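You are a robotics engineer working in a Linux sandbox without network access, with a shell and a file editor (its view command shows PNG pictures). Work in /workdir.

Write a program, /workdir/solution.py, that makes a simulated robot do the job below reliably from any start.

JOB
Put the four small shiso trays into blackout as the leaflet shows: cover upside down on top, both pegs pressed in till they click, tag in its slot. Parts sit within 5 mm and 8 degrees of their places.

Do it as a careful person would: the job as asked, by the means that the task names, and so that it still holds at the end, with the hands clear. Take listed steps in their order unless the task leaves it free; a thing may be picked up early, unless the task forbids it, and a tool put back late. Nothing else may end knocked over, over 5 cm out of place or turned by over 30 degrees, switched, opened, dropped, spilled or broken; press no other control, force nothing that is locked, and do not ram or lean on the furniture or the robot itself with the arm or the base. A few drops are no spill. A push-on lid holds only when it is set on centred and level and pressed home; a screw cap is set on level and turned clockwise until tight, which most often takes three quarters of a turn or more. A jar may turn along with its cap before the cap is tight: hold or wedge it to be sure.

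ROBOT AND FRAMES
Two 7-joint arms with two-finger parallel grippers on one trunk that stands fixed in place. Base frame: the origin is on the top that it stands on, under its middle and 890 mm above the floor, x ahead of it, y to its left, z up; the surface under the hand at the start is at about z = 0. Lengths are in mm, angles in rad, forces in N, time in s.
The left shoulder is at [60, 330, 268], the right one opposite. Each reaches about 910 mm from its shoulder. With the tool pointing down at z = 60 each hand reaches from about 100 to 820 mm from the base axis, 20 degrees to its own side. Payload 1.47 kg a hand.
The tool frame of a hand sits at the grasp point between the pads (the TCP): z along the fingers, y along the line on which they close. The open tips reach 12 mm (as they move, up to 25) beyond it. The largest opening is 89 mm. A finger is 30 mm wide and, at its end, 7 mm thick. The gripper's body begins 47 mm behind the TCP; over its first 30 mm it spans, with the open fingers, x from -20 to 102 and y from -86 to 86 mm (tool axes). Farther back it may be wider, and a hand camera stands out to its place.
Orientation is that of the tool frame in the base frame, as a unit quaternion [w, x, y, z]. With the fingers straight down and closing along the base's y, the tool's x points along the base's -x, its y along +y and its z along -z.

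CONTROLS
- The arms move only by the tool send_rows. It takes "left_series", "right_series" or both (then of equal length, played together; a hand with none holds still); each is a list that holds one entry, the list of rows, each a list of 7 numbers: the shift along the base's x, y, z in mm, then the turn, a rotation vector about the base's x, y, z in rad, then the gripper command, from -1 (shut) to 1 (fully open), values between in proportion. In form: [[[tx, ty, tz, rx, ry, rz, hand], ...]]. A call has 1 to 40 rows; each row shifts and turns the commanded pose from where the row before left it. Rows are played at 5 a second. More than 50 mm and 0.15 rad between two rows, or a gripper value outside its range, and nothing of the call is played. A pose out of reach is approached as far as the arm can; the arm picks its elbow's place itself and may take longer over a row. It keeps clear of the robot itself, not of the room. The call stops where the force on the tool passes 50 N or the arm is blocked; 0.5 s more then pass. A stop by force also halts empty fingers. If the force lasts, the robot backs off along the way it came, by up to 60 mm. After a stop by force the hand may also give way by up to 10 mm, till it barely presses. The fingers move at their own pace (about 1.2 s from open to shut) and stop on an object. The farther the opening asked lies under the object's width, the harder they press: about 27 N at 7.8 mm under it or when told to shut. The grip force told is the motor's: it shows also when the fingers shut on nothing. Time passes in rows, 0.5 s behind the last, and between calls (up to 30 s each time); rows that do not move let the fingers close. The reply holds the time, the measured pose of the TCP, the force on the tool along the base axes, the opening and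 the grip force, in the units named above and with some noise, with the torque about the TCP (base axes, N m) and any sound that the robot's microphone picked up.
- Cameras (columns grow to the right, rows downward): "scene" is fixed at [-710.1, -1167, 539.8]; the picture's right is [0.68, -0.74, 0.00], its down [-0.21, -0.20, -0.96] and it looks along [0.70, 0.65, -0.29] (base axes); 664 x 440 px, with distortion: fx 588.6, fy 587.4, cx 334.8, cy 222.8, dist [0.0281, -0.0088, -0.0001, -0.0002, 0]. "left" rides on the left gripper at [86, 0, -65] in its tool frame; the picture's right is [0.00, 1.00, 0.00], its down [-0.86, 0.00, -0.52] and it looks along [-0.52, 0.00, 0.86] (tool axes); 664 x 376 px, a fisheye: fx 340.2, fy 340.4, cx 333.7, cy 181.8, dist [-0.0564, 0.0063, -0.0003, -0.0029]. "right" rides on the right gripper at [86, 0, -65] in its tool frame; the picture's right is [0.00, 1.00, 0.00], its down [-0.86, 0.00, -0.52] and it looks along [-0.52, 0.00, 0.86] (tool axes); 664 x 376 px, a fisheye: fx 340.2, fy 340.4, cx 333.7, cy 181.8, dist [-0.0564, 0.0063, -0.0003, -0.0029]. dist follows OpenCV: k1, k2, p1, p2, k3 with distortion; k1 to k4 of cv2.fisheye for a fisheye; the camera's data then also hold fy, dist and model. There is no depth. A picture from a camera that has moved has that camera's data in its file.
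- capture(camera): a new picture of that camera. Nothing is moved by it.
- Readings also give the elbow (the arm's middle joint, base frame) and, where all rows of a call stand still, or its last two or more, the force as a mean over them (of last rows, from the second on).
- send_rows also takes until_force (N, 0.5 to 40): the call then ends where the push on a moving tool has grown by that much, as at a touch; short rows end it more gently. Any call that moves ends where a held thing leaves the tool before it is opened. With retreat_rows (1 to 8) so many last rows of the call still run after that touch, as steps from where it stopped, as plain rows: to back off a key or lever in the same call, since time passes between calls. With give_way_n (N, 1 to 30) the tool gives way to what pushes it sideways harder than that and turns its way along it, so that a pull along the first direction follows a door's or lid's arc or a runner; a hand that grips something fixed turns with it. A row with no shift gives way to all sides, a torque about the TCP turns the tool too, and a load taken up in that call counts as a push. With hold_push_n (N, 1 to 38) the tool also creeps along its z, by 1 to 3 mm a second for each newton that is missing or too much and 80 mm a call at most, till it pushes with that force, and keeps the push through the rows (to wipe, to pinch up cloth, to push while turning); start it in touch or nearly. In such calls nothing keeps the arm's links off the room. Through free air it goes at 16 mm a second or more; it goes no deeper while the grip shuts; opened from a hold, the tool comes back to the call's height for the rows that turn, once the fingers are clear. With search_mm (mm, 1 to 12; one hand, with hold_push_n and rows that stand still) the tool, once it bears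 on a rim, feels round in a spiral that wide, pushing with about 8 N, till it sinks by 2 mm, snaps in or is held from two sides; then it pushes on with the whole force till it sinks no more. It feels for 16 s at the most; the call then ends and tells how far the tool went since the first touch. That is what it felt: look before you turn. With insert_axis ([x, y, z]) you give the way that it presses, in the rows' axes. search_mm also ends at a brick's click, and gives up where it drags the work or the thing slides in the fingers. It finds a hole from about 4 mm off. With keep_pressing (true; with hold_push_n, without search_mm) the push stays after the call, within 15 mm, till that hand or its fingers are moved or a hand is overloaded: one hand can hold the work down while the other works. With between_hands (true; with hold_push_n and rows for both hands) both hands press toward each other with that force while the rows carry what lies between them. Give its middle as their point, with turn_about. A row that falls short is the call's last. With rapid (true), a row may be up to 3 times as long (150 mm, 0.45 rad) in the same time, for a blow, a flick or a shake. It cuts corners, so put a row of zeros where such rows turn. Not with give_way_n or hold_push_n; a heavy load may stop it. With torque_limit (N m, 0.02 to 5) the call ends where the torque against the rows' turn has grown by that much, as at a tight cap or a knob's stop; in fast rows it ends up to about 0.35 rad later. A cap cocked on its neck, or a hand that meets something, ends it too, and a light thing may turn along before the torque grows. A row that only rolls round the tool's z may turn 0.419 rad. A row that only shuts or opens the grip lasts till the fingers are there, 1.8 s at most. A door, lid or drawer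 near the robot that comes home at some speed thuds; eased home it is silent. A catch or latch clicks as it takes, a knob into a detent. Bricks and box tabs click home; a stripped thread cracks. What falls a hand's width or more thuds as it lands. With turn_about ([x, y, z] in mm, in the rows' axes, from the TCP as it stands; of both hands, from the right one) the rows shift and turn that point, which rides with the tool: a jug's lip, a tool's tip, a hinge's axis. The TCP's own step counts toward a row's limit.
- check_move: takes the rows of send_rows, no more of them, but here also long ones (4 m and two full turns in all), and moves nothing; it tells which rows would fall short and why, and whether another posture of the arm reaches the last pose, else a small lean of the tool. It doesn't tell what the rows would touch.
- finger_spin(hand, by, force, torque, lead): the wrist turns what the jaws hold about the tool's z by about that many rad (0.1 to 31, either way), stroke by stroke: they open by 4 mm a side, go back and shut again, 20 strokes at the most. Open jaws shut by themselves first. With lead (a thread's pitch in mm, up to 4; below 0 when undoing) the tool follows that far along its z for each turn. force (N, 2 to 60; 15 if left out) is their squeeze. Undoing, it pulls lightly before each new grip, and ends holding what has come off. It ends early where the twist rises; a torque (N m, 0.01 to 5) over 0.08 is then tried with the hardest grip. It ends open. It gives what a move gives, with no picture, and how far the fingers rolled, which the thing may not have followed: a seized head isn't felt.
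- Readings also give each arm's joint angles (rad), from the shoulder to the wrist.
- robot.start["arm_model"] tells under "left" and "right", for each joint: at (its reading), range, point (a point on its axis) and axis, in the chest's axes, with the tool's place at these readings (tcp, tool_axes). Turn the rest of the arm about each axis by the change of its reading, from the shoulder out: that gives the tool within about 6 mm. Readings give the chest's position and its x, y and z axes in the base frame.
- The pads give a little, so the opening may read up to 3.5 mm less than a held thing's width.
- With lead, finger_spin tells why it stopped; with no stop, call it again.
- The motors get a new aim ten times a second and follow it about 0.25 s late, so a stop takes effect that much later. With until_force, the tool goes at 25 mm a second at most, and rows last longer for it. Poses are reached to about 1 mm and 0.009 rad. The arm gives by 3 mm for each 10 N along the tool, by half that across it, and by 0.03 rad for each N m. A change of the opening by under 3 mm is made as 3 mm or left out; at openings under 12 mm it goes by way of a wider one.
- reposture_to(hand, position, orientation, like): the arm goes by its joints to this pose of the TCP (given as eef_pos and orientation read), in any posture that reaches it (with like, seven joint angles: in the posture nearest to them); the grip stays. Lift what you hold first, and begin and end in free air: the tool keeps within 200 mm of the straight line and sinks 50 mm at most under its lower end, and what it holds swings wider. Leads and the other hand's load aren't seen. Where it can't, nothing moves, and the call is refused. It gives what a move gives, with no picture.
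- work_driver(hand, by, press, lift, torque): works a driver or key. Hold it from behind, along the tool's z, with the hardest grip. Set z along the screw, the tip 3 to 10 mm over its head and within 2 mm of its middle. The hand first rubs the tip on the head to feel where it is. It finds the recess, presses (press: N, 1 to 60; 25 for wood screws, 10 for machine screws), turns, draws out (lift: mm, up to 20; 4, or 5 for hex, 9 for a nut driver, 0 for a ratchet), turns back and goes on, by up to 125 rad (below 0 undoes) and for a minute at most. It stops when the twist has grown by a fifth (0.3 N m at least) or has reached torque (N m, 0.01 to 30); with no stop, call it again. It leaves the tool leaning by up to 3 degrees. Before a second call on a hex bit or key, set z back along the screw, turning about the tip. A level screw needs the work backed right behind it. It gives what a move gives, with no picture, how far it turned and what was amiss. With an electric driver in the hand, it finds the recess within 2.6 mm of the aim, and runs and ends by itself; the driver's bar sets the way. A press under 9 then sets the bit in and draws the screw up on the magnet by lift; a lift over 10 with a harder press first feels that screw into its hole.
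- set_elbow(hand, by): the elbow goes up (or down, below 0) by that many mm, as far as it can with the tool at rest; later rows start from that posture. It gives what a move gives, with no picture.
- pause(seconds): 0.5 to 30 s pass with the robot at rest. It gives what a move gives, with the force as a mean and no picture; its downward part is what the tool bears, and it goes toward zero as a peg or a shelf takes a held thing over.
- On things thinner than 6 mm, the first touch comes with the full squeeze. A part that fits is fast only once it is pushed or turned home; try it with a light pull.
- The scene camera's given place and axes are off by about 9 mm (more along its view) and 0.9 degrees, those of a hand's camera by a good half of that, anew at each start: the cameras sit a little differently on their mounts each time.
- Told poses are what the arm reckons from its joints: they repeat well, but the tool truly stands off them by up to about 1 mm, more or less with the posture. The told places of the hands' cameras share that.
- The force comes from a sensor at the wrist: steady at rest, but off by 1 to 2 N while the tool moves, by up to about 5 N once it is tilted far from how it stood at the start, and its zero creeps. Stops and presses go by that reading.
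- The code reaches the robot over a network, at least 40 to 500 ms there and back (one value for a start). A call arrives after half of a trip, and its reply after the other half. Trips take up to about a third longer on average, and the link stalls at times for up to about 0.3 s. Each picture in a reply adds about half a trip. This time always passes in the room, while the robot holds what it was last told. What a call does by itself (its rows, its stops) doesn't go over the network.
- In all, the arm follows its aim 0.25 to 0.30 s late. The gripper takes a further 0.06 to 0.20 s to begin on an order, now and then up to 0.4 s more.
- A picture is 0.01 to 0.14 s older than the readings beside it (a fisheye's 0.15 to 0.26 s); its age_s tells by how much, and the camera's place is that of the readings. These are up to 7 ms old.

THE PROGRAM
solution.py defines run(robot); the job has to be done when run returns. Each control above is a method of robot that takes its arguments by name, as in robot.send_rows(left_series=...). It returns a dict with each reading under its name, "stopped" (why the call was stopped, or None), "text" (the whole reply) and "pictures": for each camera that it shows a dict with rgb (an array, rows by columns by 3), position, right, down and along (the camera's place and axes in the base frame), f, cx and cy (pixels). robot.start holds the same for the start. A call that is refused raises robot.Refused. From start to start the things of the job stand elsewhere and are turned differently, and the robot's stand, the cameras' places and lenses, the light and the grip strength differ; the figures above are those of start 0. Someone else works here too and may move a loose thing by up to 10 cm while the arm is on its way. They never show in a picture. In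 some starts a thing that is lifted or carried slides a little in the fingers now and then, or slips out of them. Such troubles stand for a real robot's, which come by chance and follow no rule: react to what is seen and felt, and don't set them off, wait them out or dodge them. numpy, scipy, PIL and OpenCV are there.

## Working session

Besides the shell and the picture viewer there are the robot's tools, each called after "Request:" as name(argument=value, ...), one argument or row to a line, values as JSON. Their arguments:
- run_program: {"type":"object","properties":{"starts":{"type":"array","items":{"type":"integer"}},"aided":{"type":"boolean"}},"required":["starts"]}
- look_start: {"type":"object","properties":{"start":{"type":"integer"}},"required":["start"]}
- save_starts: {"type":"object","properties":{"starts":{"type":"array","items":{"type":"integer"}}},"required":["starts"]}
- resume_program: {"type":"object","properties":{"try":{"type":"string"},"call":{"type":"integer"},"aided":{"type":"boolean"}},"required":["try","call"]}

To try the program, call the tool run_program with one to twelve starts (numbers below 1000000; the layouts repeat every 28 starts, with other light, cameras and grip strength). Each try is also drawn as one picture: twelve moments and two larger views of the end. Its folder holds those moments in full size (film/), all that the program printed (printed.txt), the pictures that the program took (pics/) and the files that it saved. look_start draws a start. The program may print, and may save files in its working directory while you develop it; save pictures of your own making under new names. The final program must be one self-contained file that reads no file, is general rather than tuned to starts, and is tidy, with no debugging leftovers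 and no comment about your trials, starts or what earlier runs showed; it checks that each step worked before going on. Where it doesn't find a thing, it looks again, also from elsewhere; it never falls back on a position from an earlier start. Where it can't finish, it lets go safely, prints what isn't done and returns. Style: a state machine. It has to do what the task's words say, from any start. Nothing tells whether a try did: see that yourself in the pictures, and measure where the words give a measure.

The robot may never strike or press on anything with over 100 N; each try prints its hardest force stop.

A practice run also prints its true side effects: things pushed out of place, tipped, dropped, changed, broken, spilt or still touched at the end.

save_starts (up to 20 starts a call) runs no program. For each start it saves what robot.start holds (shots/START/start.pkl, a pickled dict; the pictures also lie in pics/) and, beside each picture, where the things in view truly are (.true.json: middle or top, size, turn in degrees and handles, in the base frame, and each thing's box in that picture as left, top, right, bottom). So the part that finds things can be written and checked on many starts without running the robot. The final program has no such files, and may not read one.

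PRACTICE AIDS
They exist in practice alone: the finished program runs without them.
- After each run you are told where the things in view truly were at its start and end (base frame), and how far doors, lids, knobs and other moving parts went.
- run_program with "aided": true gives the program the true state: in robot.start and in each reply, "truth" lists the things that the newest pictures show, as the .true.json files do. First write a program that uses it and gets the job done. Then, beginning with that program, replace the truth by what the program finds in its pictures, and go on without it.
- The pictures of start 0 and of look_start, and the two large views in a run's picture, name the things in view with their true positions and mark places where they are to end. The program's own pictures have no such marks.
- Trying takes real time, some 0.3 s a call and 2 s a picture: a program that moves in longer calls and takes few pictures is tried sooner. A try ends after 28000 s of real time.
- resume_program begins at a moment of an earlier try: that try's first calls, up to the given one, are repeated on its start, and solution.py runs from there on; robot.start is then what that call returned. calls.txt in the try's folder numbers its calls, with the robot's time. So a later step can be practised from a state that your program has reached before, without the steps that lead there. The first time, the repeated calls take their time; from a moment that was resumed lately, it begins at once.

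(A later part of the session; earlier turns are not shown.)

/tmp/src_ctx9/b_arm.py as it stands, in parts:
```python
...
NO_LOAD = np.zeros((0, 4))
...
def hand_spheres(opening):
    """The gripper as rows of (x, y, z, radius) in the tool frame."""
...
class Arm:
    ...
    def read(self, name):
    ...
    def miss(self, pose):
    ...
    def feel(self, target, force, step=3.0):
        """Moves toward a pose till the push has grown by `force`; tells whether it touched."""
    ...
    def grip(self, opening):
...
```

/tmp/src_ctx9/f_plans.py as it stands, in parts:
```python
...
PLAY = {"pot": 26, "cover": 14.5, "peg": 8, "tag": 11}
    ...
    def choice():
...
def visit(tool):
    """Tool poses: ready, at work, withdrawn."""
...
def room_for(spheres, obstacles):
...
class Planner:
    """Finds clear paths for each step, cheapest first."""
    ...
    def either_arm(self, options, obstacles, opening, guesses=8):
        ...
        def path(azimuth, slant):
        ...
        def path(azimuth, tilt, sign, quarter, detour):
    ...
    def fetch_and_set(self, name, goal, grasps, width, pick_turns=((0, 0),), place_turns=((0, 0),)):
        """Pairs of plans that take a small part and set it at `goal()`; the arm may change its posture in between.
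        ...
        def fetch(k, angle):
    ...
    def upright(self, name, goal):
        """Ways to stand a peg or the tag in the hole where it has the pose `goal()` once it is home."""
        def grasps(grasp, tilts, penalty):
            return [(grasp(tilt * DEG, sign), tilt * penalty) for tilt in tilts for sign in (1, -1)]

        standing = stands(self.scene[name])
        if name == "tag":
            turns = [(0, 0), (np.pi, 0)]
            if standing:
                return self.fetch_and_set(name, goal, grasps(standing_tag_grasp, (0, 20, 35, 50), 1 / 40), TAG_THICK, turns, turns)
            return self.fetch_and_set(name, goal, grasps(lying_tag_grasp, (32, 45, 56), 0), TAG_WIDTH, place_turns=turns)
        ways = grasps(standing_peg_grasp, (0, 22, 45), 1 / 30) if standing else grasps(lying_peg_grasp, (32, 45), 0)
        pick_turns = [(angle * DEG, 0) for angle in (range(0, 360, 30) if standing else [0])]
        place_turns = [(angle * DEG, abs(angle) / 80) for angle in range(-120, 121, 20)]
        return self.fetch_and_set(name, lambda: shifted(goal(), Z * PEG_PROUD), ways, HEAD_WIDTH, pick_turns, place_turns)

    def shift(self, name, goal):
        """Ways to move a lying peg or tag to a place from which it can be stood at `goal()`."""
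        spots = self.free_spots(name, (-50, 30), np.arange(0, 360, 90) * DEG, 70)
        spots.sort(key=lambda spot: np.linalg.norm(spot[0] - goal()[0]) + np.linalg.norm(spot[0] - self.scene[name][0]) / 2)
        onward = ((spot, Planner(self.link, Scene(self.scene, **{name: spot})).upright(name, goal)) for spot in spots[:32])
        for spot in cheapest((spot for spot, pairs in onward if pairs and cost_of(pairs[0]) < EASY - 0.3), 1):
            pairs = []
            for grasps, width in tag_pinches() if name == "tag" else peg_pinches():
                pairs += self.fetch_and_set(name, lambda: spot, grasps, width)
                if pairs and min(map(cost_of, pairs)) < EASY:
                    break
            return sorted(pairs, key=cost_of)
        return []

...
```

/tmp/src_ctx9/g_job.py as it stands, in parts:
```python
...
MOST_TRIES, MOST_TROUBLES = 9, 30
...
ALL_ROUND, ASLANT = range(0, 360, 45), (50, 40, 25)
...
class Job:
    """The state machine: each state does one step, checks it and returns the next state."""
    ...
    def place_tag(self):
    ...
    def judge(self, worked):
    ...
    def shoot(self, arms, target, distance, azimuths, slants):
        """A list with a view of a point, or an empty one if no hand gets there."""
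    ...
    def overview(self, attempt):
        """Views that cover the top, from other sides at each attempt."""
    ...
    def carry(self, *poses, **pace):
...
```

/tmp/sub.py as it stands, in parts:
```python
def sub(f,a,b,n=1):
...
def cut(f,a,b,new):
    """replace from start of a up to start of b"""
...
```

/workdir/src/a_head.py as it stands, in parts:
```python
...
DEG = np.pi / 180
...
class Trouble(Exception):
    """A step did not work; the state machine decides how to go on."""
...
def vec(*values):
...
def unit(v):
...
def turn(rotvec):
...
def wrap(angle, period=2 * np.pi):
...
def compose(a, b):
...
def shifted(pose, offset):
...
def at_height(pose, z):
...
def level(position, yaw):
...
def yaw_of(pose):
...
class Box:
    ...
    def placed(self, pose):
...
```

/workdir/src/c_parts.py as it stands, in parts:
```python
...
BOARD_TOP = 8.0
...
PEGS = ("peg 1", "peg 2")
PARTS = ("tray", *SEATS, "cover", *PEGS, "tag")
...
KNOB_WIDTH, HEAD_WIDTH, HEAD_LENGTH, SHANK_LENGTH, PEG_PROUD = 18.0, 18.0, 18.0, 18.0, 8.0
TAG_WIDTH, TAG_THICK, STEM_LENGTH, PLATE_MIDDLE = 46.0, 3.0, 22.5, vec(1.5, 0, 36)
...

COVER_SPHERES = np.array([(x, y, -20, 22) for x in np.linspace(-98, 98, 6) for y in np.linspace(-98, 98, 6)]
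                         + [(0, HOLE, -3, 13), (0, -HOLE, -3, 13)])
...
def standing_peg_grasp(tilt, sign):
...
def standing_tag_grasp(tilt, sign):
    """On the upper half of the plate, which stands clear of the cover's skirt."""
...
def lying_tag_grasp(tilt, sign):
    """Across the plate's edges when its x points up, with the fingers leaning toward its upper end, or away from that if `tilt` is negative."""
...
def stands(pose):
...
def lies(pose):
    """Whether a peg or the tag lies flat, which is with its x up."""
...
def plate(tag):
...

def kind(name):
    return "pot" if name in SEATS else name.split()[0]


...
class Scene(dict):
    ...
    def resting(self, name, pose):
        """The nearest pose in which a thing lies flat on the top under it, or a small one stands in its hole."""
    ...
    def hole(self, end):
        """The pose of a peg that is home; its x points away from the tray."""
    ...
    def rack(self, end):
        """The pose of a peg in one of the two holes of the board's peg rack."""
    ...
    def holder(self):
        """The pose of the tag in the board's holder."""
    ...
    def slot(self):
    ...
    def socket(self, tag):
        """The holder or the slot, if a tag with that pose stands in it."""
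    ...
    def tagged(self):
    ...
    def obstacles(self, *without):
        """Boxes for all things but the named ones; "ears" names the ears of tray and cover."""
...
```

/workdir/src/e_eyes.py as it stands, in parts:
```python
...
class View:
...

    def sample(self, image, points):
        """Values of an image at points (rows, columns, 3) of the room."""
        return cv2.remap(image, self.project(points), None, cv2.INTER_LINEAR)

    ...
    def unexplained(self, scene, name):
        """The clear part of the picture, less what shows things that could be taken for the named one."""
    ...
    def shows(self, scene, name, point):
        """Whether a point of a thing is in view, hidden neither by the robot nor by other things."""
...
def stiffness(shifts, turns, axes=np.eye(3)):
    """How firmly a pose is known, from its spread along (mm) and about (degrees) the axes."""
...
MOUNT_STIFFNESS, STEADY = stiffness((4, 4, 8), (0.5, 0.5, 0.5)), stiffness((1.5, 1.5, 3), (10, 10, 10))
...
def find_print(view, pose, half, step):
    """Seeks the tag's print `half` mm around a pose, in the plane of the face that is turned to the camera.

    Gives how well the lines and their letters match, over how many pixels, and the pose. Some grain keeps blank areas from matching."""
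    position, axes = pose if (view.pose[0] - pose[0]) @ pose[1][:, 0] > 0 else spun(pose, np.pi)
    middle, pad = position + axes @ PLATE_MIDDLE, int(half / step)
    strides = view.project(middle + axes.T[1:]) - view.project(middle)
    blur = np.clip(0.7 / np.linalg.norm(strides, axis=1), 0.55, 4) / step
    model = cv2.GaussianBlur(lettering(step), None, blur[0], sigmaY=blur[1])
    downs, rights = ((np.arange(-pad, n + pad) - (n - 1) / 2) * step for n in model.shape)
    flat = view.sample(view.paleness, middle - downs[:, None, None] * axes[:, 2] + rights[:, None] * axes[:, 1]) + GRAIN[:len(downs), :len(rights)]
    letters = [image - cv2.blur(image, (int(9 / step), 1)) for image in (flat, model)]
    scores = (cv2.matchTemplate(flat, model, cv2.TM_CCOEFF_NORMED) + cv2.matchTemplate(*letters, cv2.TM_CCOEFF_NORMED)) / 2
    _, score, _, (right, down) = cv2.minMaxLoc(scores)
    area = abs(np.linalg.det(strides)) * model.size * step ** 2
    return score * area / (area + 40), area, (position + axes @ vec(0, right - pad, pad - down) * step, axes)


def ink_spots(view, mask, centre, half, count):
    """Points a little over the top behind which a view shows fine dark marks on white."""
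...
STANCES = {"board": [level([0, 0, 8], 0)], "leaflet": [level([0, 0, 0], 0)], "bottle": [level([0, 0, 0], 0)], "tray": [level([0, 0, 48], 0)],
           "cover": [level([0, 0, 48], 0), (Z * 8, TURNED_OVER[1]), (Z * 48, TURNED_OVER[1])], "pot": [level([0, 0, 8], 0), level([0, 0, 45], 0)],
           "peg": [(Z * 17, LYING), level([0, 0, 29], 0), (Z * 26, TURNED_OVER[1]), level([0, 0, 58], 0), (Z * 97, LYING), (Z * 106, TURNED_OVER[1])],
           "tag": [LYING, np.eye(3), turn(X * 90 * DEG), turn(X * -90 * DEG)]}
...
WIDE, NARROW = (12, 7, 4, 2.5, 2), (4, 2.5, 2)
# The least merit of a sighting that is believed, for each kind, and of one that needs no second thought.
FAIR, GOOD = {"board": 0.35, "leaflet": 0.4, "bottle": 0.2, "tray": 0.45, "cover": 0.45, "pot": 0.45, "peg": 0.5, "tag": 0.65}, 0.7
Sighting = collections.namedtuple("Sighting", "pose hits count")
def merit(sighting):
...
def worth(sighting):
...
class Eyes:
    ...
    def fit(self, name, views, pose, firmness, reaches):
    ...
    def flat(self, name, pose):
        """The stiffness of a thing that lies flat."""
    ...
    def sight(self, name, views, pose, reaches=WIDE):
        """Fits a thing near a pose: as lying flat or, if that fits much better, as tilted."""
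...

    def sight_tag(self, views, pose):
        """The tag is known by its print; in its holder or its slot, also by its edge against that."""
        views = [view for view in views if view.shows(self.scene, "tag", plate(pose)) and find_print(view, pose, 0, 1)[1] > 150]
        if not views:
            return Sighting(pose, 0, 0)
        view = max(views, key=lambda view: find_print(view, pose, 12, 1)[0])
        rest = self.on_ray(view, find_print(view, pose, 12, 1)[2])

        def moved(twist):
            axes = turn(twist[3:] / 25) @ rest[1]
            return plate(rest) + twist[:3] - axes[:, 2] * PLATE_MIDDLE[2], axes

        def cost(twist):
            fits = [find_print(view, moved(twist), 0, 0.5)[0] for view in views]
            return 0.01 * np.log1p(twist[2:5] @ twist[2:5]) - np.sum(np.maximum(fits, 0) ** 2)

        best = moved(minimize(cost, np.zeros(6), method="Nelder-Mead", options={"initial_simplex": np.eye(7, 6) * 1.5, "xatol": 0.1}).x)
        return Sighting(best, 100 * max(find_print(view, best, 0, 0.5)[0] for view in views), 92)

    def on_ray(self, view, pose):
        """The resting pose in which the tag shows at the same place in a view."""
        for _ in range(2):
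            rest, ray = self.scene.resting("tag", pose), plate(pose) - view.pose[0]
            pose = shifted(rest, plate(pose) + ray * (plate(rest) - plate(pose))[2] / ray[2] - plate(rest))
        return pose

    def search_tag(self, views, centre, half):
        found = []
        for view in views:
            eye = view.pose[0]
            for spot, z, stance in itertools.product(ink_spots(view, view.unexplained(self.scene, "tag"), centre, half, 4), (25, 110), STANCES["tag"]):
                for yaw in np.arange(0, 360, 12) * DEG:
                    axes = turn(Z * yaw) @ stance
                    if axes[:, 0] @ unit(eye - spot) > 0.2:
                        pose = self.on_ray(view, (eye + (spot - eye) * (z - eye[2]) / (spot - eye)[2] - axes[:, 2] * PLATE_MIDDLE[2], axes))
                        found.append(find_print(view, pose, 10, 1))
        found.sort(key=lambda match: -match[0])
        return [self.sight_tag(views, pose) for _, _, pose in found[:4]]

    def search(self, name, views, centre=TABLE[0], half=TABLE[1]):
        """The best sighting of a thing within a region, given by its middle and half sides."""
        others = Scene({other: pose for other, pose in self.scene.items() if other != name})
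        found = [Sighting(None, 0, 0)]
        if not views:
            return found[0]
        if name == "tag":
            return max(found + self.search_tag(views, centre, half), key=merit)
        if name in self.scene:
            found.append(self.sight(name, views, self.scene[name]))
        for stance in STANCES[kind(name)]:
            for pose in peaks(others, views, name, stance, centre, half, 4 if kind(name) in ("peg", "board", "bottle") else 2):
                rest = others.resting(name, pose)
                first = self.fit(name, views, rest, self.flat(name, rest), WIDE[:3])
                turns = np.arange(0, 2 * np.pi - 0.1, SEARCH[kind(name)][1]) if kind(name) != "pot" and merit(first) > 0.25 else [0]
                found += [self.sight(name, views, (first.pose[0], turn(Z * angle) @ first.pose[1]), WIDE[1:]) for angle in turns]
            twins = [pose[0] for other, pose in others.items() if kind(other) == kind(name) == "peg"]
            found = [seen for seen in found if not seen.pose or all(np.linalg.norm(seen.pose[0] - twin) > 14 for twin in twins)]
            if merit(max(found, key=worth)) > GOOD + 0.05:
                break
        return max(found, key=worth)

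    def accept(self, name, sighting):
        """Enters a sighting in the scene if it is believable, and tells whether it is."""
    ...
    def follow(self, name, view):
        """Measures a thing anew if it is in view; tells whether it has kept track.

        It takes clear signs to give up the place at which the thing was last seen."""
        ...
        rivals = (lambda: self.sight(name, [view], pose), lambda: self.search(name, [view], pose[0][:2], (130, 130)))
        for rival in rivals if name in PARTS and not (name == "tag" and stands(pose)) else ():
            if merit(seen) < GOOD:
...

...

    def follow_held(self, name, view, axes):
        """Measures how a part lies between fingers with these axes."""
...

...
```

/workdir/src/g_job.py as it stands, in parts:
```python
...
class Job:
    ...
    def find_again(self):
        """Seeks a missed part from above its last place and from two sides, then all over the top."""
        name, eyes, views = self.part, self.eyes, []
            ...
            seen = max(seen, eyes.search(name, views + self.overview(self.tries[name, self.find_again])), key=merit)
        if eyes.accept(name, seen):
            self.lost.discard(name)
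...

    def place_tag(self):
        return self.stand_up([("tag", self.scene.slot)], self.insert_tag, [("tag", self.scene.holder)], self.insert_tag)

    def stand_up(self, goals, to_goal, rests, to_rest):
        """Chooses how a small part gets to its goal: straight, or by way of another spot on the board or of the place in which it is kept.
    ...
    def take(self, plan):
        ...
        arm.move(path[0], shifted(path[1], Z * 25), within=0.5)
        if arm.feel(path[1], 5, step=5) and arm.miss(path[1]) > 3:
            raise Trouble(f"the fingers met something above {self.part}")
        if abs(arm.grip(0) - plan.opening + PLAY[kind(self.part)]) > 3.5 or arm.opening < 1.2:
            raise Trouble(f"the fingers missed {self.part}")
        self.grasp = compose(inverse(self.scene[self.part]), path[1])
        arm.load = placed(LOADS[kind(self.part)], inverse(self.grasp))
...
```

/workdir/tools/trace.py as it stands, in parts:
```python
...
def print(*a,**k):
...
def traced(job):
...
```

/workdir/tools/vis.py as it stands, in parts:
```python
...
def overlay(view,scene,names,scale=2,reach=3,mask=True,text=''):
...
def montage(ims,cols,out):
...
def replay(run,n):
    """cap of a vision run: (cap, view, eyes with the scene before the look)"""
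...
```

```bash
cd /workdir && cat > /tmp/e3.py <<'E'
exec(open('/tmp/sub.py').read())
sub('e_eyes.py','''area, (position + axes @ vec(0, right - pad, pad - down) * step, axes)''','''area, shifted(pose, axes @ vec(0, right - pad, pad - down) * step)''')
cut('e_eyes.py','    def sight_tag(','    def on_ray(','''    def sight_tag(self, views, pose):
        """Fits the tag's print near a pose, in the views that show its face."""
        views = [view for view in views if view.shows(self.scene, "tag", plate(pose)) and find_print(view, pose, 0, 1)[1] > 150]
        if not views:
            return Sighting(pose, 0, 0)
        view = max(views, key=lambda view: find_print(view, pose, 12, 1)[0])
        rest = self.on_ray(view, find_print(view, pose, 12, 1)[2])

        def moved(twist):
            axes = turn(twist[3:] / 25) @ rest[1]
            return tag_at(plate(rest) + twist[:3], axes)

        def cost(twist):
            matches = [find_print(view, moved(twist), 0, 0.5)[0] for view in views]
            return 0.01 * np.log1p(twist[2:5] @ twist[2:5]) - np.sum(np.maximum(matches, 0) ** 2)

        best = moved(minimize(cost, np.zeros(6), method="Nelder-Mead", options={"initial_simplex": np.eye(7, 6) * 1.5, "xatol": 0.1}).x)
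        return Sighting(best, 100 * max(find_print(view, best, 0, 0.5)[0] for view in views), 92)

''')
cut('e_eyes.py','    def on_ray(','    def search(','''    def on_ray(self, view, pose):
        """The resting pose in which the tag shows at the same place in a view."""
        for _ in range(2):
            rest = self.scene.resting("tag", pose)
            pose = tag_at(view.behind(plate(pose), plate(rest)[2]), rest[1])
        return pose

    def search_tag(self, views, centre, half):
        """Sightings of the tag in its holder, in its slot and in each stance wherever there is ink."""
        matches = []
        for view in views:
            spots = ink_spots(view, view.unexplained(self.scene, "tag"), centre, half, 5)
            for spot, z, stance, yaw in itertools.product(spots, (25, 110), STANCES["tag"], np.arange(0, 360, 12) * DEG):
                axes = turn(Z * yaw) @ stance
                if axes[:, 0] @ unit(view.pose[0] - spot) > 0.2:
                    matches.append(find_print(view, self.on_ray(view, tag_at(view.behind(spot, z), axes)), 10, 1))
        poses = [pose for _, _, pose in sorted(matches, key=lambda match: -match[0])[:4]]
        return [self.sight_tag(views, pose) for pose in (self.scene.holder(), self.scene.slot(), *poses)]

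''')
sub('e_eyes.py','''    def sample(self, image, points):''','''    def behind(self, point, z):
        """The point at height z that shows where the given one does."""
        eye = self.pose[0]
        return eye + (point - eye) * (z - eye[2]) / (point - eye)[2]

    def sample(self, image, points):''')
sub('c_parts.py','''def kind(name):''','''def tag_at(middle, axes):
    return middle - axes[:, 2] * PLATE_MIDDLE[2], axes


def kind(name):''')
sub('e_eyes.py','"tag": 0.65}','"tag": 0.55}')
cut('e_eyes.py','''        for rival in rivals if name in PARTS''','    def follow_held(','''        for rival in rivals if name in PARTS else ():
            if merit(seen) < GOOD:
                other = rival()
                seen = other if worth(other) > 1.3 * worth(seen) + 5 and merit(other) > FAIR[kind(name)] else seen
        quarters = np.round(wrap(yaw_of(pose) - yaw_of(seen.pose)) / (90 * DEG))
        if quarters and name in ("tray", "cover"):
            seen = self.sight(name, [view], (seen.pose[0], turn(Z * quarters * 90 * DEG) @ seen.pose[1]), NARROW)
        return self.accept(name, seen) or merit(seen) > FAIR[kind(name)] / 2

    def glance(self, name, view):
        """The best sighting of a thing very near its last place; from above, the tag shows its edge against a block that it stands in."""
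        pose = self.scene[name]
        if name != "tag":
            return self.fit(name, [view], pose, self.flat(name, pose) + STEADY, NARROW)
        if place := self.scene.socket(pose):
            edge = self.fit(name, [view], place, stiffness((1, 0.3, 0.3), (0.3, 1, 1), place[1]), NARROW)
            return Sighting(place, min(edge.hits, 15) * 5, 92 if edge.count > 12 else 0)
        return self.sight_tag([view], pose)

''')
# planner
sub('f_plans.py','''        standing = stands(self.scene[name])
        if name == "tag":
            turns = [(0, 0), (np.pi, 0)]
            if standing:
                return self.fetch_and_set(name, goal, grasps(standing_tag_grasp, (0, 20, 35, 50), 1 / 40), TAG_THICK, turns, turns)
            return self.fetch_and_set(name, goal, grasps(lying_tag_grasp, (32, 45, 56), 0), TAG_WIDTH, place_turns=turns)
''','''        standing = stands(self.scene[name])
        if name == "tag":
            turns = [(0, 0), (np.pi, 0)]
            if lies(self.scene[name]):
                return self.fetch_and_set(name, goal, grasps(lying_tag_grasp, (32, 45, 56), 0), TAG_WIDTH, place_turns=turns)
            return self.fetch_and_set(name, goal, grasps(standing_tag_grasp, (0, 20, 35, 50, 62), 1 / 40), TAG_THICK, turns, turns)
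''')
sub('f_plans.py','''(range(0, 360, 30) if standing else [0])]
''','''(range(0, 360, 30) if standing else [0])]
''')
sub('f_plans.py','''        """Ways to move a lying peg or tag to a place from which it can be stood at `goal()`."""''','''        """Ways to lay a peg or the tag at a place from which it can be stood at `goal()`."""''')
sub('f_plans.py','''            pairs = []
            for grasps, width in tag''','''            if name in PEGS and self.scene[name][1][2, 2] < -0.5:
                grasps = [(compose(ON_ITS_HEAD, standing_peg_grasp(45 * DEG, sign)), 0) for sign in (1, -1)]
                return self.fetch_and_set(name, lambda: shifted(spot, Z * 9), grasps, HEAD_WIDTH, [(k * 30 * DEG, 0) for k in range(12)])
            pairs = []
            for grasps, width in tag''')
sub('c_parts.py','''COVER_SPHERES =''','''ON_ITS_HEAD = Z * HEAD_LENGTH, np.diag([1.0, -1.0, -1.0])

COVER_SPHERES =''')
s=open('/workdir/src/c_parts.py').read().replace('X])\n\nON_ITS_HEAD','X])\nON_ITS_HEAD'); open('/workdir/src/c_parts.py','w').write(s)
# job
cut('g_job.py','''        """Seeks a missed part from above''','''        if eyes.accept(name, seen):''','''        """Seeks a missed part from above its last place and from all round that, then all over the top."""
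        name, eyes, views = self.part, self.eyes, []
        place, attempt = at_height(self.scene.get(name, self.scene.rack(1)), BOARD_TOP + 15)[0], self.tries[name, self.find_again]
        sides = [([attempt * 25 + k * 144 + a for a in (0, 20, -20)], (45, 30, 15)) for k in range(5)]
        for azimuths, slants in [(ALL_ROUND, (0, 13, 25)), *sides]:
            views += self.shoot(self.planner.arms, place, 300, azimuths, slants)
            seen = eyes.search(name, views, place[:2], (260, 260))
            if merit(seen) > GOOD:
                break
        else:
            if merit(seen) < FAIR[kind(name)]:
                seen = eyes.search(name, views + self.overview(attempt))
''')
sub('g_job.py','''    def place_tag(self):
''','''    def place_tag(self):
        if self.scene.tagged():
            return self.judge(True)
''')
sub('g_job.py','''        if arm.feel(path[1], 5, step=5) and arm.miss(path[1]) > 3:
            raise Trouble(f"the fingers met something above {self.part}")
        if abs(arm.grip(0) - plan.opening + PLAY[kind(self.part)]) > 3.5 or arm.opening < 1.2:
            raise Trouble(f"the fingers missed {self.part}")
''','''        blocked = arm.feel(path[1], 5, step=5) and arm.miss(path[1]) > 3
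        if blocked or abs(arm.grip(0) - plan.opening + PLAY[kind(self.part)]) > 3.5 or arm.opening < 1.2:
            self.lost.add(self.part)
            raise Trouble(f"the fingers {'met something above' if blocked else 'missed'} {self.part}")
''')
E
python3 /tmp/e3.py; cat > tools/exp_drop.py <<'E'

def drop(job,name,rng):
    sc=job.scene
    for _ in range(20):
        a=sc.holder()[0] if name=='tag' else sc.rack(1)[0]; b=sc.slot()[0] if name=='tag' else sc.hole(rng.choice([1,-1]))[0]
        p=a+(b-a)*rng.uniform(0,1)+rng.normal(0,30,3)+X*30; p[2]=rng.uniform(105,150)
        goal=(p,turn(Z*rng.uniform(0,6.28))@turn(rng.normal(0,.12,3)))
        job.part=name; job.pairs=job.planner.upright(name,lambda:goal)
        if job.pairs: break
    else: return False
    place=job.fetch(); job.carry(place.path[1]); place.arm.grip(place.opening); place.arm.load=NO_LOAD; job.trail=[]
    sc[name]=goal; job.lost.add(name); job.done-={name,'all'}; job.tries.clear(); job.link.rest(1)
    r=job.link.robot.capture(camera='scene')
    print('DROP',name,p.round().tolist(),[(t['centre'],t['yaw'],t['tilt']) for t in r.get('truth',[]) if ('crop tag' if name=='tag' else 'rim peg') in t['name']])
    return True
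def run(robot):
    globals().update(MOST_TRIES=5)
    job=traced(Job(robot)); job.run(); rng=np.random.default_rng(int(abs(job.scene['tray'][0][1])*100))
    job.raise_hands=job.choose
    for i in range(5):
        if 'tag' not in job.done: break
        try:
            if not drop(job,'tag',rng): break
        except Trouble as e:
            print('drop failed',e); job.lost.add('tag'); job.done-={'tag','all'}; job.trail=[]
        job.run()
E
tools/mk.sh tools/trace.py tools/trace_eyes.py tools/exp_drop.py; /tmp/two.sh /tmp/t1.py | grep -v none | awk '$6>0.5' | cut -c1-110; grep -h "moved [2-9][0-9]\.\|moved 1[0-9][0-9]" runs/03[789]*/log.txt runs/040*/log.txt | head -20
```

```text
039_start35 51 d 480 merit 0.69 err [-0.2 -1.3  0.4] up [ 0. -1.  0.] area 228 3.3s 90
039_start35 60 d 451 merit 0.67 err [-0.3 -0.8  0.2] up [ 0.01 -1.   -0.  ] area 390 2.5s 90
039_start35 61 d 334 merit 0.82 err [ 0.1 -0.3  0.1] up [ 0.01 -1.   -0.  ] area 579 2.3s 90
040_start37 63 d 463 merit 0.51 err [-1.3  0.4 -0. ] up [-0.01 -1.   -0.01] area 143 2.6s 90
   see 30  cover [344.3, -122.9, 76.2] yaw 4 tilt 1 ERR [-0.5, -0.8, -11.8] ttilt 180 moved 27.2
   see 33  peg 2 [184.8, 174.8, 31.3] yaw 2 tilt 2 ERR [-0.2, 0.8, 2.3] ttilt 0 moved 69.4
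   see 92  peg 2 [148.2, 120.0, 9.0] yaw 64 tilt 90 ERR [0.2, -1.0, -0.0] ttilt 90 moved 69.5
   see 45  tag [286.6, -94.3, 89.5] yaw 0 tilt 90 ERR [-54.3, 126.4, 38.5] ttilt 0 moved 130.1
   see 56  cover [345.8, -262.8, 48.0] yaw 1 tilt 180 ERR [15.8, -48.8, 0.0] ttilt 180 moved 51.2
```

Request:
run_program(
  starts=[40,41,42,43],
  aided=true,
)

```text
start 40: the program ran to its end; ended at 1092 s after 594 calls; force stops 0; side effects: none; picture: runs/041_start40/film.png
truly, at the start (base frame, mm): square watering tray middle [246.0, -119.0, 28.0], turned -175.0 degrees; small shiso tray middle [281.0, 271.0, 40.0], turned -92.0 degrees; small shiso tray middle [416.0, 128.0, 40.0], turned -1.0 degrees; small shiso tray middle [278.0, 131.0, 40.0], turned 90.0 degrees; small shiso tray middle [476.0, 282.0, 40.0], turned 121.0 degrees; square cover tray middle [290.0, -515.0, 28.0], turned 70.0 degrees; crop tag middle [184.0, 278.0, 37.0], turned -91.0 degrees; rim peg middle [182.0, 193.0, 29.0], turned -91.0 degrees; rim peg middle [189.0, 83.0, 17.0], turned 155.0 degrees; misting bottle trigger middle [269.0, 458.0, 184.0], turned to -0.0 degrees (shut 0.0, open 20.0); blackout leaflet middle [602.0, -87.0, 133.0], turned -91.0 degrees; misting bottle middle [239.0, 463.0, 114.0], turned 170.0 degrees; tray work board middle [312.0, -125.0, 17.0], turned -91.0 degrees
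truly, at the end (base frame, mm): square watering tray middle [241.0, -120.0, 28.0], turned -175.0 degrees; square cover tray middle [241.0, -128.0, 68.0], turned 5.0 degrees; crop tag middle [253.0, 359.0, 6.0], turned 83.0 degrees; rim peg middle [108.0, -141.0, 54.0], turned 134.0 degrees; rim peg middle [375.0, -116.0, 54.0], turned -48.0 degrees; misting bottle trigger middle [269.0, 458.0, 184.0], turned to -0.0 degrees (shut 0.0, open 20.0); misting bottle middle [239.0, 463.0, 114.0], turned 170.0 degrees
truly, parts that move: misting bottle trigger turns from 0 (shut) to 20 (open) degrees: -0 at the start, -0 to -0 on the way, -0 at the end
seat_pot: stopped in row 6 (left hand): the held thing left the tool; the commanded pose is now the measured o
The blackout set is complete.
DROP tag [214.0, 305.0, 125.0] [([241.0, 283.0, 31.0], -143.0, 90)]
The blackout set is complete.
DROP tag [207.0, 337.0, 122.0] [([253.0, 359.0, 6.0], 83.0, 89)]
place_tag: no way to take tag
place_tag: no way to take tag
place_tag: no way to take tag
place_tag: no way to take tag
place_tag: no way to take tag
Not done: tag

start 41: the program ran to its end; ended at 892 s after 566 calls; force stops 0; side effects: none; picture: runs/041_start41/film.png
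truly, at the start (base frame, mm): square watering tray middle [292.0, -189.0, 28.0], turned 9.0 degrees; small shiso tray middle [285.0, 195.0, 40.0], turned -91.0 degrees; small shiso tray middle [423.0, 55.0, 40.0], turned 0.0 degrees; small shiso tray middle [285.0, 55.0, 40.0], turned 91.0 degrees; small shiso tray middle [475.0, 245.0, 40.0], turned -166.0 degrees; square cover tray middle [342.0, -604.0, 28.0], turned 15.0 degrees; crop tag middle [187.0, 200.0, 37.0], turned -90.0 degrees; rim peg middle [187.0, 115.0, 29.0], turned -90.0 degrees; rim peg middle [186.0, -4.0, 17.0], turned -171.0 degrees; misting bottle trigger middle [269.0, 358.0, 184.0], turned to -0.0 degrees (shut 0.0, open 20.0); misting bottle middle [239.0, 363.0, 114.0], turned 170.0 degrees; tray work board middle [325.0, -200.0, 17.0], turned -90.0 degrees; blackout leaflet middle [595.0, -200.0, 133.0], turned -90.0 degrees
truly, at the end (base frame, mm): square watering tray middle [293.0, -189.0, 28.0], turned 9.0 degrees; square cover tray middle [291.0, -180.0, 68.0], turned -171.0 degrees; crop tag middle [113.0, -230.0, 2.0], turned -88.0 degrees; rim peg middle [159.0, -200.0, 54.0], turned -134.0 degrees; rim peg middle [424.0, -160.0, 54.0], turned 56.0 degrees; tray work board middle [325.0, -200.0, 17.0], turned -90.0 degrees
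truly, parts that move: misting bottle trigger turns from 0 (shut) to 20 (open) degrees: -0 at the start, -0 to -0 on the way, -0 at the end
seat_pot: the fingers missed orange
seat_pot: stopped in row 6 (left hand): the held thing left the tool; the commanded pose is now the measured o
The blackout set is complete.
DROP tag [268.0, -170.0, 133.0] [([113.0, -230.0, 2.0], -88.0, 90)]
place_tag: no way to take tag
place_tag: no way to take tag
place_tag: no way to take tag
place_tag: no way to take tag
place_tag: no way to take tag
Not done: tag

start 42: the program ran to its end; ended at 1286 s after 717 calls; force stops 0; side effects: none; picture: runs/041_start42/film.png
truly, at the start (base frame, mm): square watering tray middle [331.0, -130.0, 28.0], turned -90.0 degrees; small shiso tray middle [285.0, 245.0, 40.0], turned -91.0 degrees; small shiso tray middle [423.0, 105.0, 40.0], turned 0.0 degrees; small shiso tray middle [285.0, 105.0, 40.0], turned 91.0 degrees; small shiso tray middle [460.0, 340.0, 37.0], turned -133.0 degrees; square cover tray middle [345.0, -541.0, 28.0], turned 157.0 degrees; crop tag middle [187.0, 250.0, 37.0], turned -90.0 degrees; rim peg middle [187.0, 165.0, 29.0], turned -90.0 degrees; rim peg middle [204.0, 77.0, 17.0], turned 98.0 degrees; misting bottle trigger middle [269.0, 408.0, 184.0], turned to -0.0 degrees (shut 0.0, open 20.0); blackout leaflet middle [595.0, -150.0, 133.0], turned -90.0 degrees; tray work board middle [325.0, -150.0, 17.0], turned -90.0 degrees; misting bottle middle [239.0, 413.0, 114.0], turned 170.0 degrees
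truly, at the end (base frame, mm): square watering tray middle [331.0, -125.0, 28.0], turned -90.0 degrees; square cover tray middle [340.0, -126.0, 68.0], turned 90.0 degrees; crop tag middle [222.0, 214.0, 10.0], turned -52.0 degrees; rim peg middle [340.0, -259.0, 54.0], turned -93.0 degrees; rim peg middle [340.0, 9.0, 55.0], turned 82.0 degrees; misting bottle trigger middle [269.0, 408.0, 184.0], turned to -0.0 degrees (shut 0.0, open 20.0); misting bottle middle [239.0, 413.0, 114.0], turned 170.0 degrees
truly, parts that move: misting bottle trigger turns from 0 (shut) to 20 (open) degrees: -0 at the start, -0 to -0 on the way, -0 at the end
The blackout set is complete.
DROP tag [264.0, 83.0, 131.0] [([246.0, 120.0, 10.0], 47.0, 90)]
The blackout set is complete.
DROP tag [224.0, 196.0, 148.0] [([265.0, 178.0, 10.0], 97.0, 90)]
The blackout set is complete.
DROP tag [191.0, 182.0, 111.0] [([192.0, 212.0, 10.0], -3.0, 90)]
The blackout set is complete.
DROP tag [244.0, 242.0, 137.0] [([222.0, 214.0, 10.0], -52.0, 90)]
place_tag: no way to take tag
place_tag: no way to take tag
place_tag: no way to take tag
place_tag: no way to take tag
place_tag: no way to take tag
Not done: tag

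start 43: the program ran to its end; ended at 897 s after 541 calls; force stops 0; side effects: none; picture: runs/041_start43/film.png
truly, at the start (base frame, mm): square watering tray middle [326.0, -174.0, 28.0], turned -90.0 degrees; small shiso tray middle [283.0, 201.0, 40.0], turned -91.0 degrees; small shiso tray middle [420.0, 60.0, 40.0], turned 0.0 degrees; small shiso tray middle [282.0, 61.0, 40.0], turned 91.0 degrees; small shiso tray middle [414.0, 223.0, 40.0], turned 96.0 degrees; square cover tray middle [293.0, -509.0, 28.0], turned -161.0 degrees; crop tag middle [185.0, 207.0, 37.0], turned -90.0 degrees; rim peg middle [185.0, 122.0, 29.0], turned -90.0 degrees; rim peg middle [173.0, -81.0, 17.0], turned -147.0 degrees; misting bottle trigger middle [269.0, 358.0, 184.0], turned to -0.0 degrees (shut 0.0, open 20.0); tray work board middle [320.0, -194.0, 17.0], turned -90.0 degrees; blackout leaflet middle [595.0, -200.0, 133.0], turned -90.0 degrees; misting bottle middle [239.0, 363.0, 114.0], turned 170.0 degrees
truly, at the end (base frame, mm): square watering tray middle [326.0, -174.0, 28.0], turned -90.0 degrees; square cover tray middle [334.0, -174.0, 68.0], turned 90.0 degrees; crop tag middle [221.0, 200.0, 31.0], turned 76.0 degrees; rim peg middle [334.0, -308.0, 55.0], turned -90.0 degrees; rim peg middle [335.0, -40.0, 54.0], turned 85.0 degrees; misting bottle trigger middle [269.0, 358.0, 184.0], turned to -0.0 degrees (shut 0.0, open 20.0); misting bottle middle [239.0, 363.0, 114.0], turned 170.0 degrees
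truly, parts that move: misting bottle trigger turns from 0 (shut) to 20 (open) degrees: -0 at the start, -0 to -0 on the way, -0 at the end
The blackout set is complete.
DROP tag [208.0, 12.0, 111.0] [([208.0, 13.0, 33.0], 6.0, 0)]
The blackout set is complete.
DROP tag [228.0, 168.0, 125.0] [([221.0, 200.0, 31.0], 76.0, 90)]
place_tag: no way to take tag
place_tag: no way to take tag
place_tag: no way to take tag
place_tag: no way to take tag
place_tag: no way to take tag
Not done: tag
```

```bash
cd /workdir && for s in 40 41 42 43; do echo == $s; grep -E "DROP|found.*tag|see.*tag" runs/041_start$s/log.txt | cut -c1-140 | awk '/DROP/{f=1} f'; done; grep -E "see.* tray" runs/041_start40/log.txt | cut -c1-110 | head -12;  grep -E "see.* tray" runs/041_start42/log.txt | cut -c1-110 | head -14
```

```text
== 40
DROP tag [214.0, 305.0, 125.0] [([241.0, 283.0, 31.0], -143.0, 90)]
   found 50 True 0.76 92 tag [222.0, 299.8, 31.1] yaw 50 tilt 90 ERR [0.2, 0.8, 0.1] ttilt 90
   see 51  tag [222.0, 299.8, 31.1] yaw 50 tilt 90 ERR [0.2, 0.8, 0.1] ttilt 90 moved 0.0
   see 52  tag [229.8, 2.8, 90.5] yaw -84 tilt 0 ERR [0.8, 0.7, -0.5] ttilt 0 moved 0.0
== seek tag 945.5 [237.85   3.51 112.87]
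   see 53  tag [230.3, 2.9, 25.5] yaw 95 tilt 0 ERR [1.3, 0.9, -0.5] ttilt 0 moved 1.0
   see 55  tag [228.8, 3.8, 25.5] yaw 95 tilt 0 ERR [-0.2, 1.8, -0.5] ttilt 0 moved 1.7
DROP tag [207.0, 337.0, 122.0] [([253.0, 359.0, 6.0], 83.0, 89)]
   found 56 True 0.89 92 tag [228.9, 361.5, 1.6] yaw 76 tilt 90 ERR [0.8, 0.0, -4.6] ttilt 89
   see 57  tag [228.5, 361.4, 1.4] yaw 138 tilt 90 ERR [0.4, 0.1, -4.4] ttilt 89 moved 0.4
   see 58  tag [228.5, 361.3, 1.6] yaw 84 tilt 90 ERR [0.3, -0.1, -4.4] ttilt 89 moved 0.2
   see 59  tag [228.5, 361.4, 1.5] yaw 87 tilt 90 ERR [0.4, -0.0, -4.5] ttilt 89 moved 0.1
   see 60  tag [228.2, 361.3, 1.6] yaw 61 tilt 90 ERR [0.1, -0.1, -4.5] ttilt 89 moved 0.3
   see 61  tag [228.3, 361.6, 1.4] yaw 131 tilt 90 ERR [0.2, 0.0, -4.5] ttilt 89 moved 0.3
== 41
DROP tag [268.0, -170.0, 133.0] [([113.0, -230.0, 2.0], -88.0, 90)]
   found 53 True 0.9 92 tag [138.7, -228.2, 1.6] yaw 19 tilt 90 ERR [0.7, 0.9, -0.4] ttilt 90
   see 54  tag [139.1, -227.4, 1.3] yaw -57 tilt 90 ERR [1.1, 1.5, -0.5] ttilt 90 moved 0.9
   see 55  tag [139.2, -227.3, 1.4] yaw -36 tilt 90 ERR [1.2, 1.6, -0.5] ttilt 90 moved 0.2
   see 56  tag [138.8, -227.2, 1.5] yaw -13 tilt 90 ERR [0.8, 1.6, -0.4] ttilt 90 moved 0.4
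   see 57  tag [138.1, -229.1, 1.3] yaw 25 tilt 90 ERR [0.2, -0.1, -0.5] ttilt 90 moved 2.0
   see 58  tag [139.0, -227.7, 1.5] yaw -62 tilt 90 ERR [1.0, 1.4, -0.4] ttilt 90 moved 1.7
== 42
DROP tag [264.0, 83.0, 131.0] [([246.0, 120.0, 10.0], 47.0, 90)]
   found 47 True 0.91 92 tag [264.3, 102.5, 9.5] yaw -78 tilt 90 ERR [0.0, -0.4, -0.5] ttilt 90
   see 48  tag [264.6, 103.2, 9.9] yaw -65 tilt 90 ERR [0.2, 0.2, 0.0] ttilt 90 moved 0.8
   see 49  tag [209.0, -125.0, 90.2] yaw -180 tilt 0 ERR [-1.0, 0.0, -0.8] ttilt 0 moved 0.0
== seek tag 844.1 [ 181.97 -125.52   84.98]
   see 50  tag [207.9, -125.6, 25.5] yaw -180 tilt 0 ERR [-2.1, -0.6, -0.5] ttilt 0 moved 0.4
   see 52  tag [208.8, -124.8, 25.5] yaw -180 tilt 0 ERR [-1.2, 0.2, -0.5] ttilt 0 moved 1.1
DROP tag [224.0, 196.0, 148.0] [([265.0, 178.0, 10.0], 97.0, 90)]
   found 53 True 0.87 92 tag [239.8, 175.0, 9.8] yaw -9 tilt 90 ERR [-0.4, 0.3, -0.4] ttilt 90
   see 54  tag [239.9, 175.3, 9.8] yaw -43 tilt 90 ERR [-0.3, 0.4, -0.2] ttilt 90 moved 0.3
   see 55  tag [208.6, -124.6, 90.5] yaw -180 tilt 0 ERR [-0.5, -0.7, 0.5] ttilt 1 moved 0.0
== seek tag 979.6 [ 182.45 -125.43   84.69]
   see 56  tag [208.9, -125.3, 25.5] yaw -180 tilt 0 ERR [-0.1, 0.7, -0.5] ttilt 0 moved 0.3
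   see 58  tag [209.4, -125.1, 25.5] yaw -180 tilt 0 ERR [0.4, 0.9, -0.5] ttilt 0 moved 0.6
DROP tag [191.0, 182.0, 111.0] [([192.0, 212.0, 10.0], -3.0, 90)]
   found 59 True 0.9 92 tag [190.3, 186.6, 9.2] yaw -40 tilt 89 ERR [-0.4, -0.4, -0.3] ttilt 90
   see 60  tag [190.7, 186.1, 9.2] yaw -85 tilt 89 ERR [-0.1, -0.9, -0.4] ttilt 90 moved 0.7
   see 61  tag [274.7, 148.9, 9.4] yaw -179 tilt 89 ERR [-0.3, -0.1, -0.4] ttilt 90 moved 0.7
   see 62  tag [275.4, 149.3, 10.0] yaw -52 tilt 90 ERR [0.4, 0.3, -0.2] ttilt 90 moved 1.0
   see 63  tag [210.4, -125.5, 90.7] yaw 180 tilt 1 ERR [0.1, -0.5, 1.7] ttilt 1 moved 0.0
== seek tag 1139.6 [ 181.61 -125.34   91.04]
   see 64  tag [207.5, -125.8, 25.5] yaw 179 tilt 0 ERR [-1.5, -0.8, -0.5] ttilt 0 moved 0.3
   see 66  tag [208.9, -125.7, 25.5] yaw -180 tilt 0 ERR [-0.1, -0.7, -0.5] ttilt 0 moved 1.4
DROP tag [244.0, 242.0, 137.0] [([222.0, 214.0, 10.0], -52.0, 90)]
   found 67 True 0.9 92 tag [242.4, 228.4, 9.7] yaw -86 tilt 90 ERR [0.6, -0.8, -0.4] ttilt 90
   see 68  tag [242.3, 228.7, 9.4] yaw -21 tilt 90 ERR [0.5, -0.6, -0.5] ttilt 90 moved 0.4
   see 69  tag [242.2, 228.5, 9.7] yaw 158 tilt 90 ERR [0.4, -0.8, -0.3] ttilt 90 moved 0.3
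   see 70  tag [242.3, 228.5, 9.5] yaw 58 tilt 90 ERR [0.6, -0.9, -0.4] ttilt 90 moved 0.2
   see 71  tag [242.1, 228.4, 9.5] yaw 91 tilt 90 ERR [0.4, -1.0, -0.5] ttilt 90 moved 0.2
   see 72  tag [242.4, 228.6, 9.5] yaw 91 tilt 90 ERR [0.6, -0.7, -0.5] ttilt 90 moved 0.4
== 43
DROP tag [208.0, 12.0, 111.0] [([208.0, 13.0, 33.0], 6.0, 0)]
   found 46 True 0.77 92 tag [207.8, 13.1, 8.2] yaw 96 tilt 0 ERR [-0.0, -0.0, 0.2] ttilt 0
   see 47  tag [207.8, 13.1, 8.2] yaw 96 tilt 0 ERR [-0.0, -0.0, 0.2] ttilt 0 moved 0.0
   see 48  tag [202.9, -173.8, 90.6] yaw 180 tilt 0 ERR [-0.1, 0.1, -0.4] ttilt 1 moved 0.0
== seek tag 747.3 [ 203.22 -174.51  110.19]
   see 49  tag [203.1, -174.2, 25.5] yaw 179 tilt 0 ERR [-0.9, -0.2, -0.5] ttilt 0 moved 0.4
   see 51  tag [202.7, -174.0, 25.5] yaw 180 tilt 0 ERR [-1.3, 0.0, -0.5] ttilt 0 moved 0.4
DROP tag [228.0, 168.0, 125.0] [([221.0, 200.0, 31.0], 76.0, 90)]
   found 53 True 0.81 92 tag [227.5, 175.9, 32.1] yaw 13 tilt 90 ERR [0.7, 0.2, 1.0] ttilt 90
   see 54  tag [227.5, 175.9, 32.1] yaw 13 tilt 90 ERR [0.7, 0.2, 1.0] ttilt 90 moved 0.0
   see 55  tag [227.5, 175.9, 32.1] yaw 13 tilt 90 ERR [0.7, 0.2, 1.0] ttilt 90 moved 0.0
   see 56  tag [227.5, 175.9, 32.1] yaw 13 tilt 90 ERR [0.7, 0.2, 1.0] ttilt 90 moved 0.0
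   see 57  tag [227.5, 175.9, 32.1] yaw 13 tilt 90 ERR [0.7, 0.2, 1.0] ttilt 90 moved 0.0
   see 58  tag [227.5, 175.9, 32.1] yaw 13 tilt 90 ERR [0.7, 0.2, 1.0] ttilt 90 moved 0.0
   see 18  tray [246.6, -127.5, 48.0] yaw 96 tilt 0 ERR [-0.3, 0.4, -0.0] ttilt 0 moved 0.6
   see 19  tray [246.9, -127.6, 48.0] yaw 95 tilt 0 ERR [0.0, 0.4, -0.0] ttilt 0 moved 0.3
   see 21  tray [246.9, -127.1, 48.0] yaw 96 tilt 0 ERR [-0.0, 0.8, -0.0] ttilt 0 moved 0.5
   see 22  tray [246.8, -127.2, 48.0] yaw 96 tilt 0 ERR [-0.0, 0.7, -0.0] ttilt 0 moved 0.1
   see 24  tray [247.1, -128.4, 48.0] yaw 96 tilt 0 ERR [0.2, -0.4, -0.0] ttilt 0 moved 1.2
   see 25  tray [247.0, -128.1, 48.0] yaw 95 tilt 0 ERR [0.1, -0.2, -0.0] ttilt 0 moved 0.3
   see 27  tray [247.0, -127.6, 48.0] yaw 96 tilt 0 ERR [0.1, 0.3, -0.0] ttilt 0 moved 0.5
   see 28  tray [247.0, -127.5, 48.0] yaw 95 tilt 0 ERR [0.1, 0.4, -0.0] ttilt 0 moved 0.1
   see 29  tray [246.9, -127.3, 48.0] yaw 96 tilt 0 ERR [0.0, 0.7, -0.0] ttilt 0 moved 0.3
   see 32  tray [243.3, -129.3, 48.0] yaw 96 tilt 0 ERR [2.4, -0.4, 0.0] ttilt 0 moved 4.2
   see 33  tray [241.0, -129.2, 48.0] yaw 95 tilt 0 ERR [0.2, -0.3, 0.0] ttilt 0 moved 2.3
   see 35  tray [240.8, -128.7, 48.0] yaw 95 tilt 0 ERR [-0.0, 0.2, 0.0] ttilt 0 moved 0.5
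   see 16  tray [339.7, -129.9, 48.0] yaw -180 tilt 0 ERR [-0.3, 0.1, -0.0] ttilt 0 moved 0.5
   see 17  tray [340.0, -130.0, 48.0] yaw -180 tilt 0 ERR [-0.0, -0.1, -0.0] ttilt 0 moved 0.3
   see 19  tray [340.2, -130.1, 48.0] yaw -180 tilt 0 ERR [0.2, -0.1, -0.0] ttilt 0 moved 0.3
   see 20  tray [340.2, -130.1, 48.0] yaw -180 tilt 0 ERR [0.2, -0.1, -0.0] ttilt 0 moved 0.1
   see 22  tray [340.2, -129.9, 48.0] yaw -180 tilt 0 ERR [0.2, 0.1, -0.0] ttilt 0 moved 0.1
   see 23  tray [340.6, -130.2, 48.0] yaw -180 tilt 0 ERR [0.6, -0.2, -0.0] ttilt 0 moved 0.5
   see 25  tray [340.2, -130.1, 48.0] yaw 180 tilt 0 ERR [0.2, -0.1, -0.0] ttilt 0 moved 0.4
   see 26  tray [340.3, -130.3, 48.0] yaw -180 tilt 0 ERR [0.4, -0.3, -0.0] ttilt 0 moved 0.2
   see 27  tray [340.3, -130.6, 48.0] yaw -180 tilt 0 ERR [0.3, -0.6, -0.0] ttilt 0 moved 0.3
   see 32  tray [340.1, -125.3, 48.0] yaw -180 tilt 0 ERR [0.1, -0.3, -0.0] ttilt 0 moved 5.3
   see 33  tray [340.4, -125.0, 48.0] yaw -180 tilt 0 ERR [0.4, -0.0, 0.0] ttilt 0 moved 0.5
   see 35  tray [340.4, -125.0, 48.0] yaw -180 tilt 0 ERR [0.4, -0.0, 0.0] ttilt 0 moved 0.0
   see 36  tray [340.4, -125.0, 48.0] yaw -180 tilt 0 ERR [0.4, -0.0, 0.0] ttilt 0 moved 0.0
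   see 37  tray [340.4, -125.0, 48.0] yaw -180 tilt 0 ERR [0.4, -0.0, 0.0] ttilt 0 moved 0.0
```

```bash
cd /workdir && cat > /tmp/t3.py <<'E'
import sys; exec(open('/workdir/tools/vis.py').read())
ims=[]
for run,n in [('041_start40',57),('041_start41',54),('041_start42',68),('041_start43',53)]:
    c,v,e,arm=replay(run,n); ims.append(overlay(v,e.scene,['board','bottle'],scale=1,mask=False))
    sc=e.scene if n!=53 else replay(run,54)[2].scene
    pl=Planner(arm.link,sc); obs=sc.obstacles('tag','ears'); print(run,sc['tag'][0],sc['tag'][1][:,2])
    for nm,gs,w in [('lying',[(t,lying_tag_grasp(t*DEG,s)) for t in (0,20,-20,32,40,-40,45,56) for s in (1,-1)],57),('face',[(t,compose(level([0,0,0],a),standing_tag_grasp(t*DEG,s))) for t in (35,50,62,75,90) for s in (1,-1) for a in (0,np.pi)],14)]:
        if (nm=='lying')!=lies(sc['tag']): continue
        print([(t,round(room_for(placed(hand_spheres(w),compose(sc['tag'],g)),obs),1),len(pl.either_arm([(0,visit(compose(sc['tag'],g)),0)],obs,w))) for t,g in gs if compose(sc['tag'],g)[1][2,2]<0])
montage(ims,2,'view/m.png')
E
python3 /tmp/t3.py
```

```text
041_start40 [228.89 361.46   1.58] [ 1.   -0.1  -0.01]
[(0, np.float64(-18.2), 0), (0, np.float64(-18.2), 0), (20, np.float64(-7.0), 0), (20, np.float64(-7.0), 0), (-20, np.float64(-27.4), 0), (-20, np.float64(-27.4), 0), (32, np.float64(-4.2), 0), (32, np.float64(-4.2), 0), (40, np.float64(-4.3), 0), (40, np.float64(-4.3), 0), (-40, np.float64(-30.1), 0), (-40, np.float64(-30.1), 0), (45, np.float64(-4.5), 0), (45, np.float64(-7.9), 0), (56, np.float64(-4.9), 0), (56, np.float64(-11.4), 0)]
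041_start41 [ 138.68 -228.16    1.59] [-1.   -0.04  0.  ]
[(0, np.float64(-7.3), 0), (0, np.float64(27.8), 0), (20, np.float64(31.2), 0), (20, np.float64(34.5), 0), (-20, np.float64(9.3), 0), (-20, np.float64(-37.5), 0), (32, np.float64(36.6), 0), (32, np.float64(36.6), 0), (40, np.float64(37.9), 0), (40, np.float64(37.9), 0), (-40, np.float64(-25.7), 0), (-40, np.float64(-40.6), 0), (45, np.float64(39.1), 0), (45, np.float64(39.1), 0), (56, np.float64(42.6), 0), (56, np.float64(42.6), 0)]
041_start42 [242.4  228.37   9.71] [-0.79 -0.61 -0.01]
[(0, np.float64(-6.8), 0), (0, np.float64(-6.8), 0), (20, np.float64(-6.3), 0), (20, np.float64(-6.3), 0), (-20, np.float64(-7.2), 0), (-20, np.float64(-7.2), 0), (32, np.float64(-8.0), 0), (32, np.float64(-8.0), 0), (40, np.float64(-6.3), 0), (40, np.float64(-6.3), 0), (-40, np.float64(-7.1), 0), (-40, np.float64(-7.1), 0), (45, np.float64(-5.1), 0), (45, np.float64(-5.1), 0), (56, np.float64(-3.8), 0), (56, np.float64(-3.8), 0)]
041_start43 [227.47 175.91  32.1 ] [-0.23  0.97 -0.  ]
[(35, np.float64(-52.9), 0), (35, np.float64(-52.9), 0), (50, np.float64(-54.6), 0), (50, np.float64(-43.2), 0), (62, np.float64(-32.7), 0), (62, np.float64(-32.7), 0), (75, np.float64(-23.3), 0), (75, np.float64(-1.6), 0), (90, np.float64(-13.6), 0), (90, np.float64(5.0), 4)]
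```

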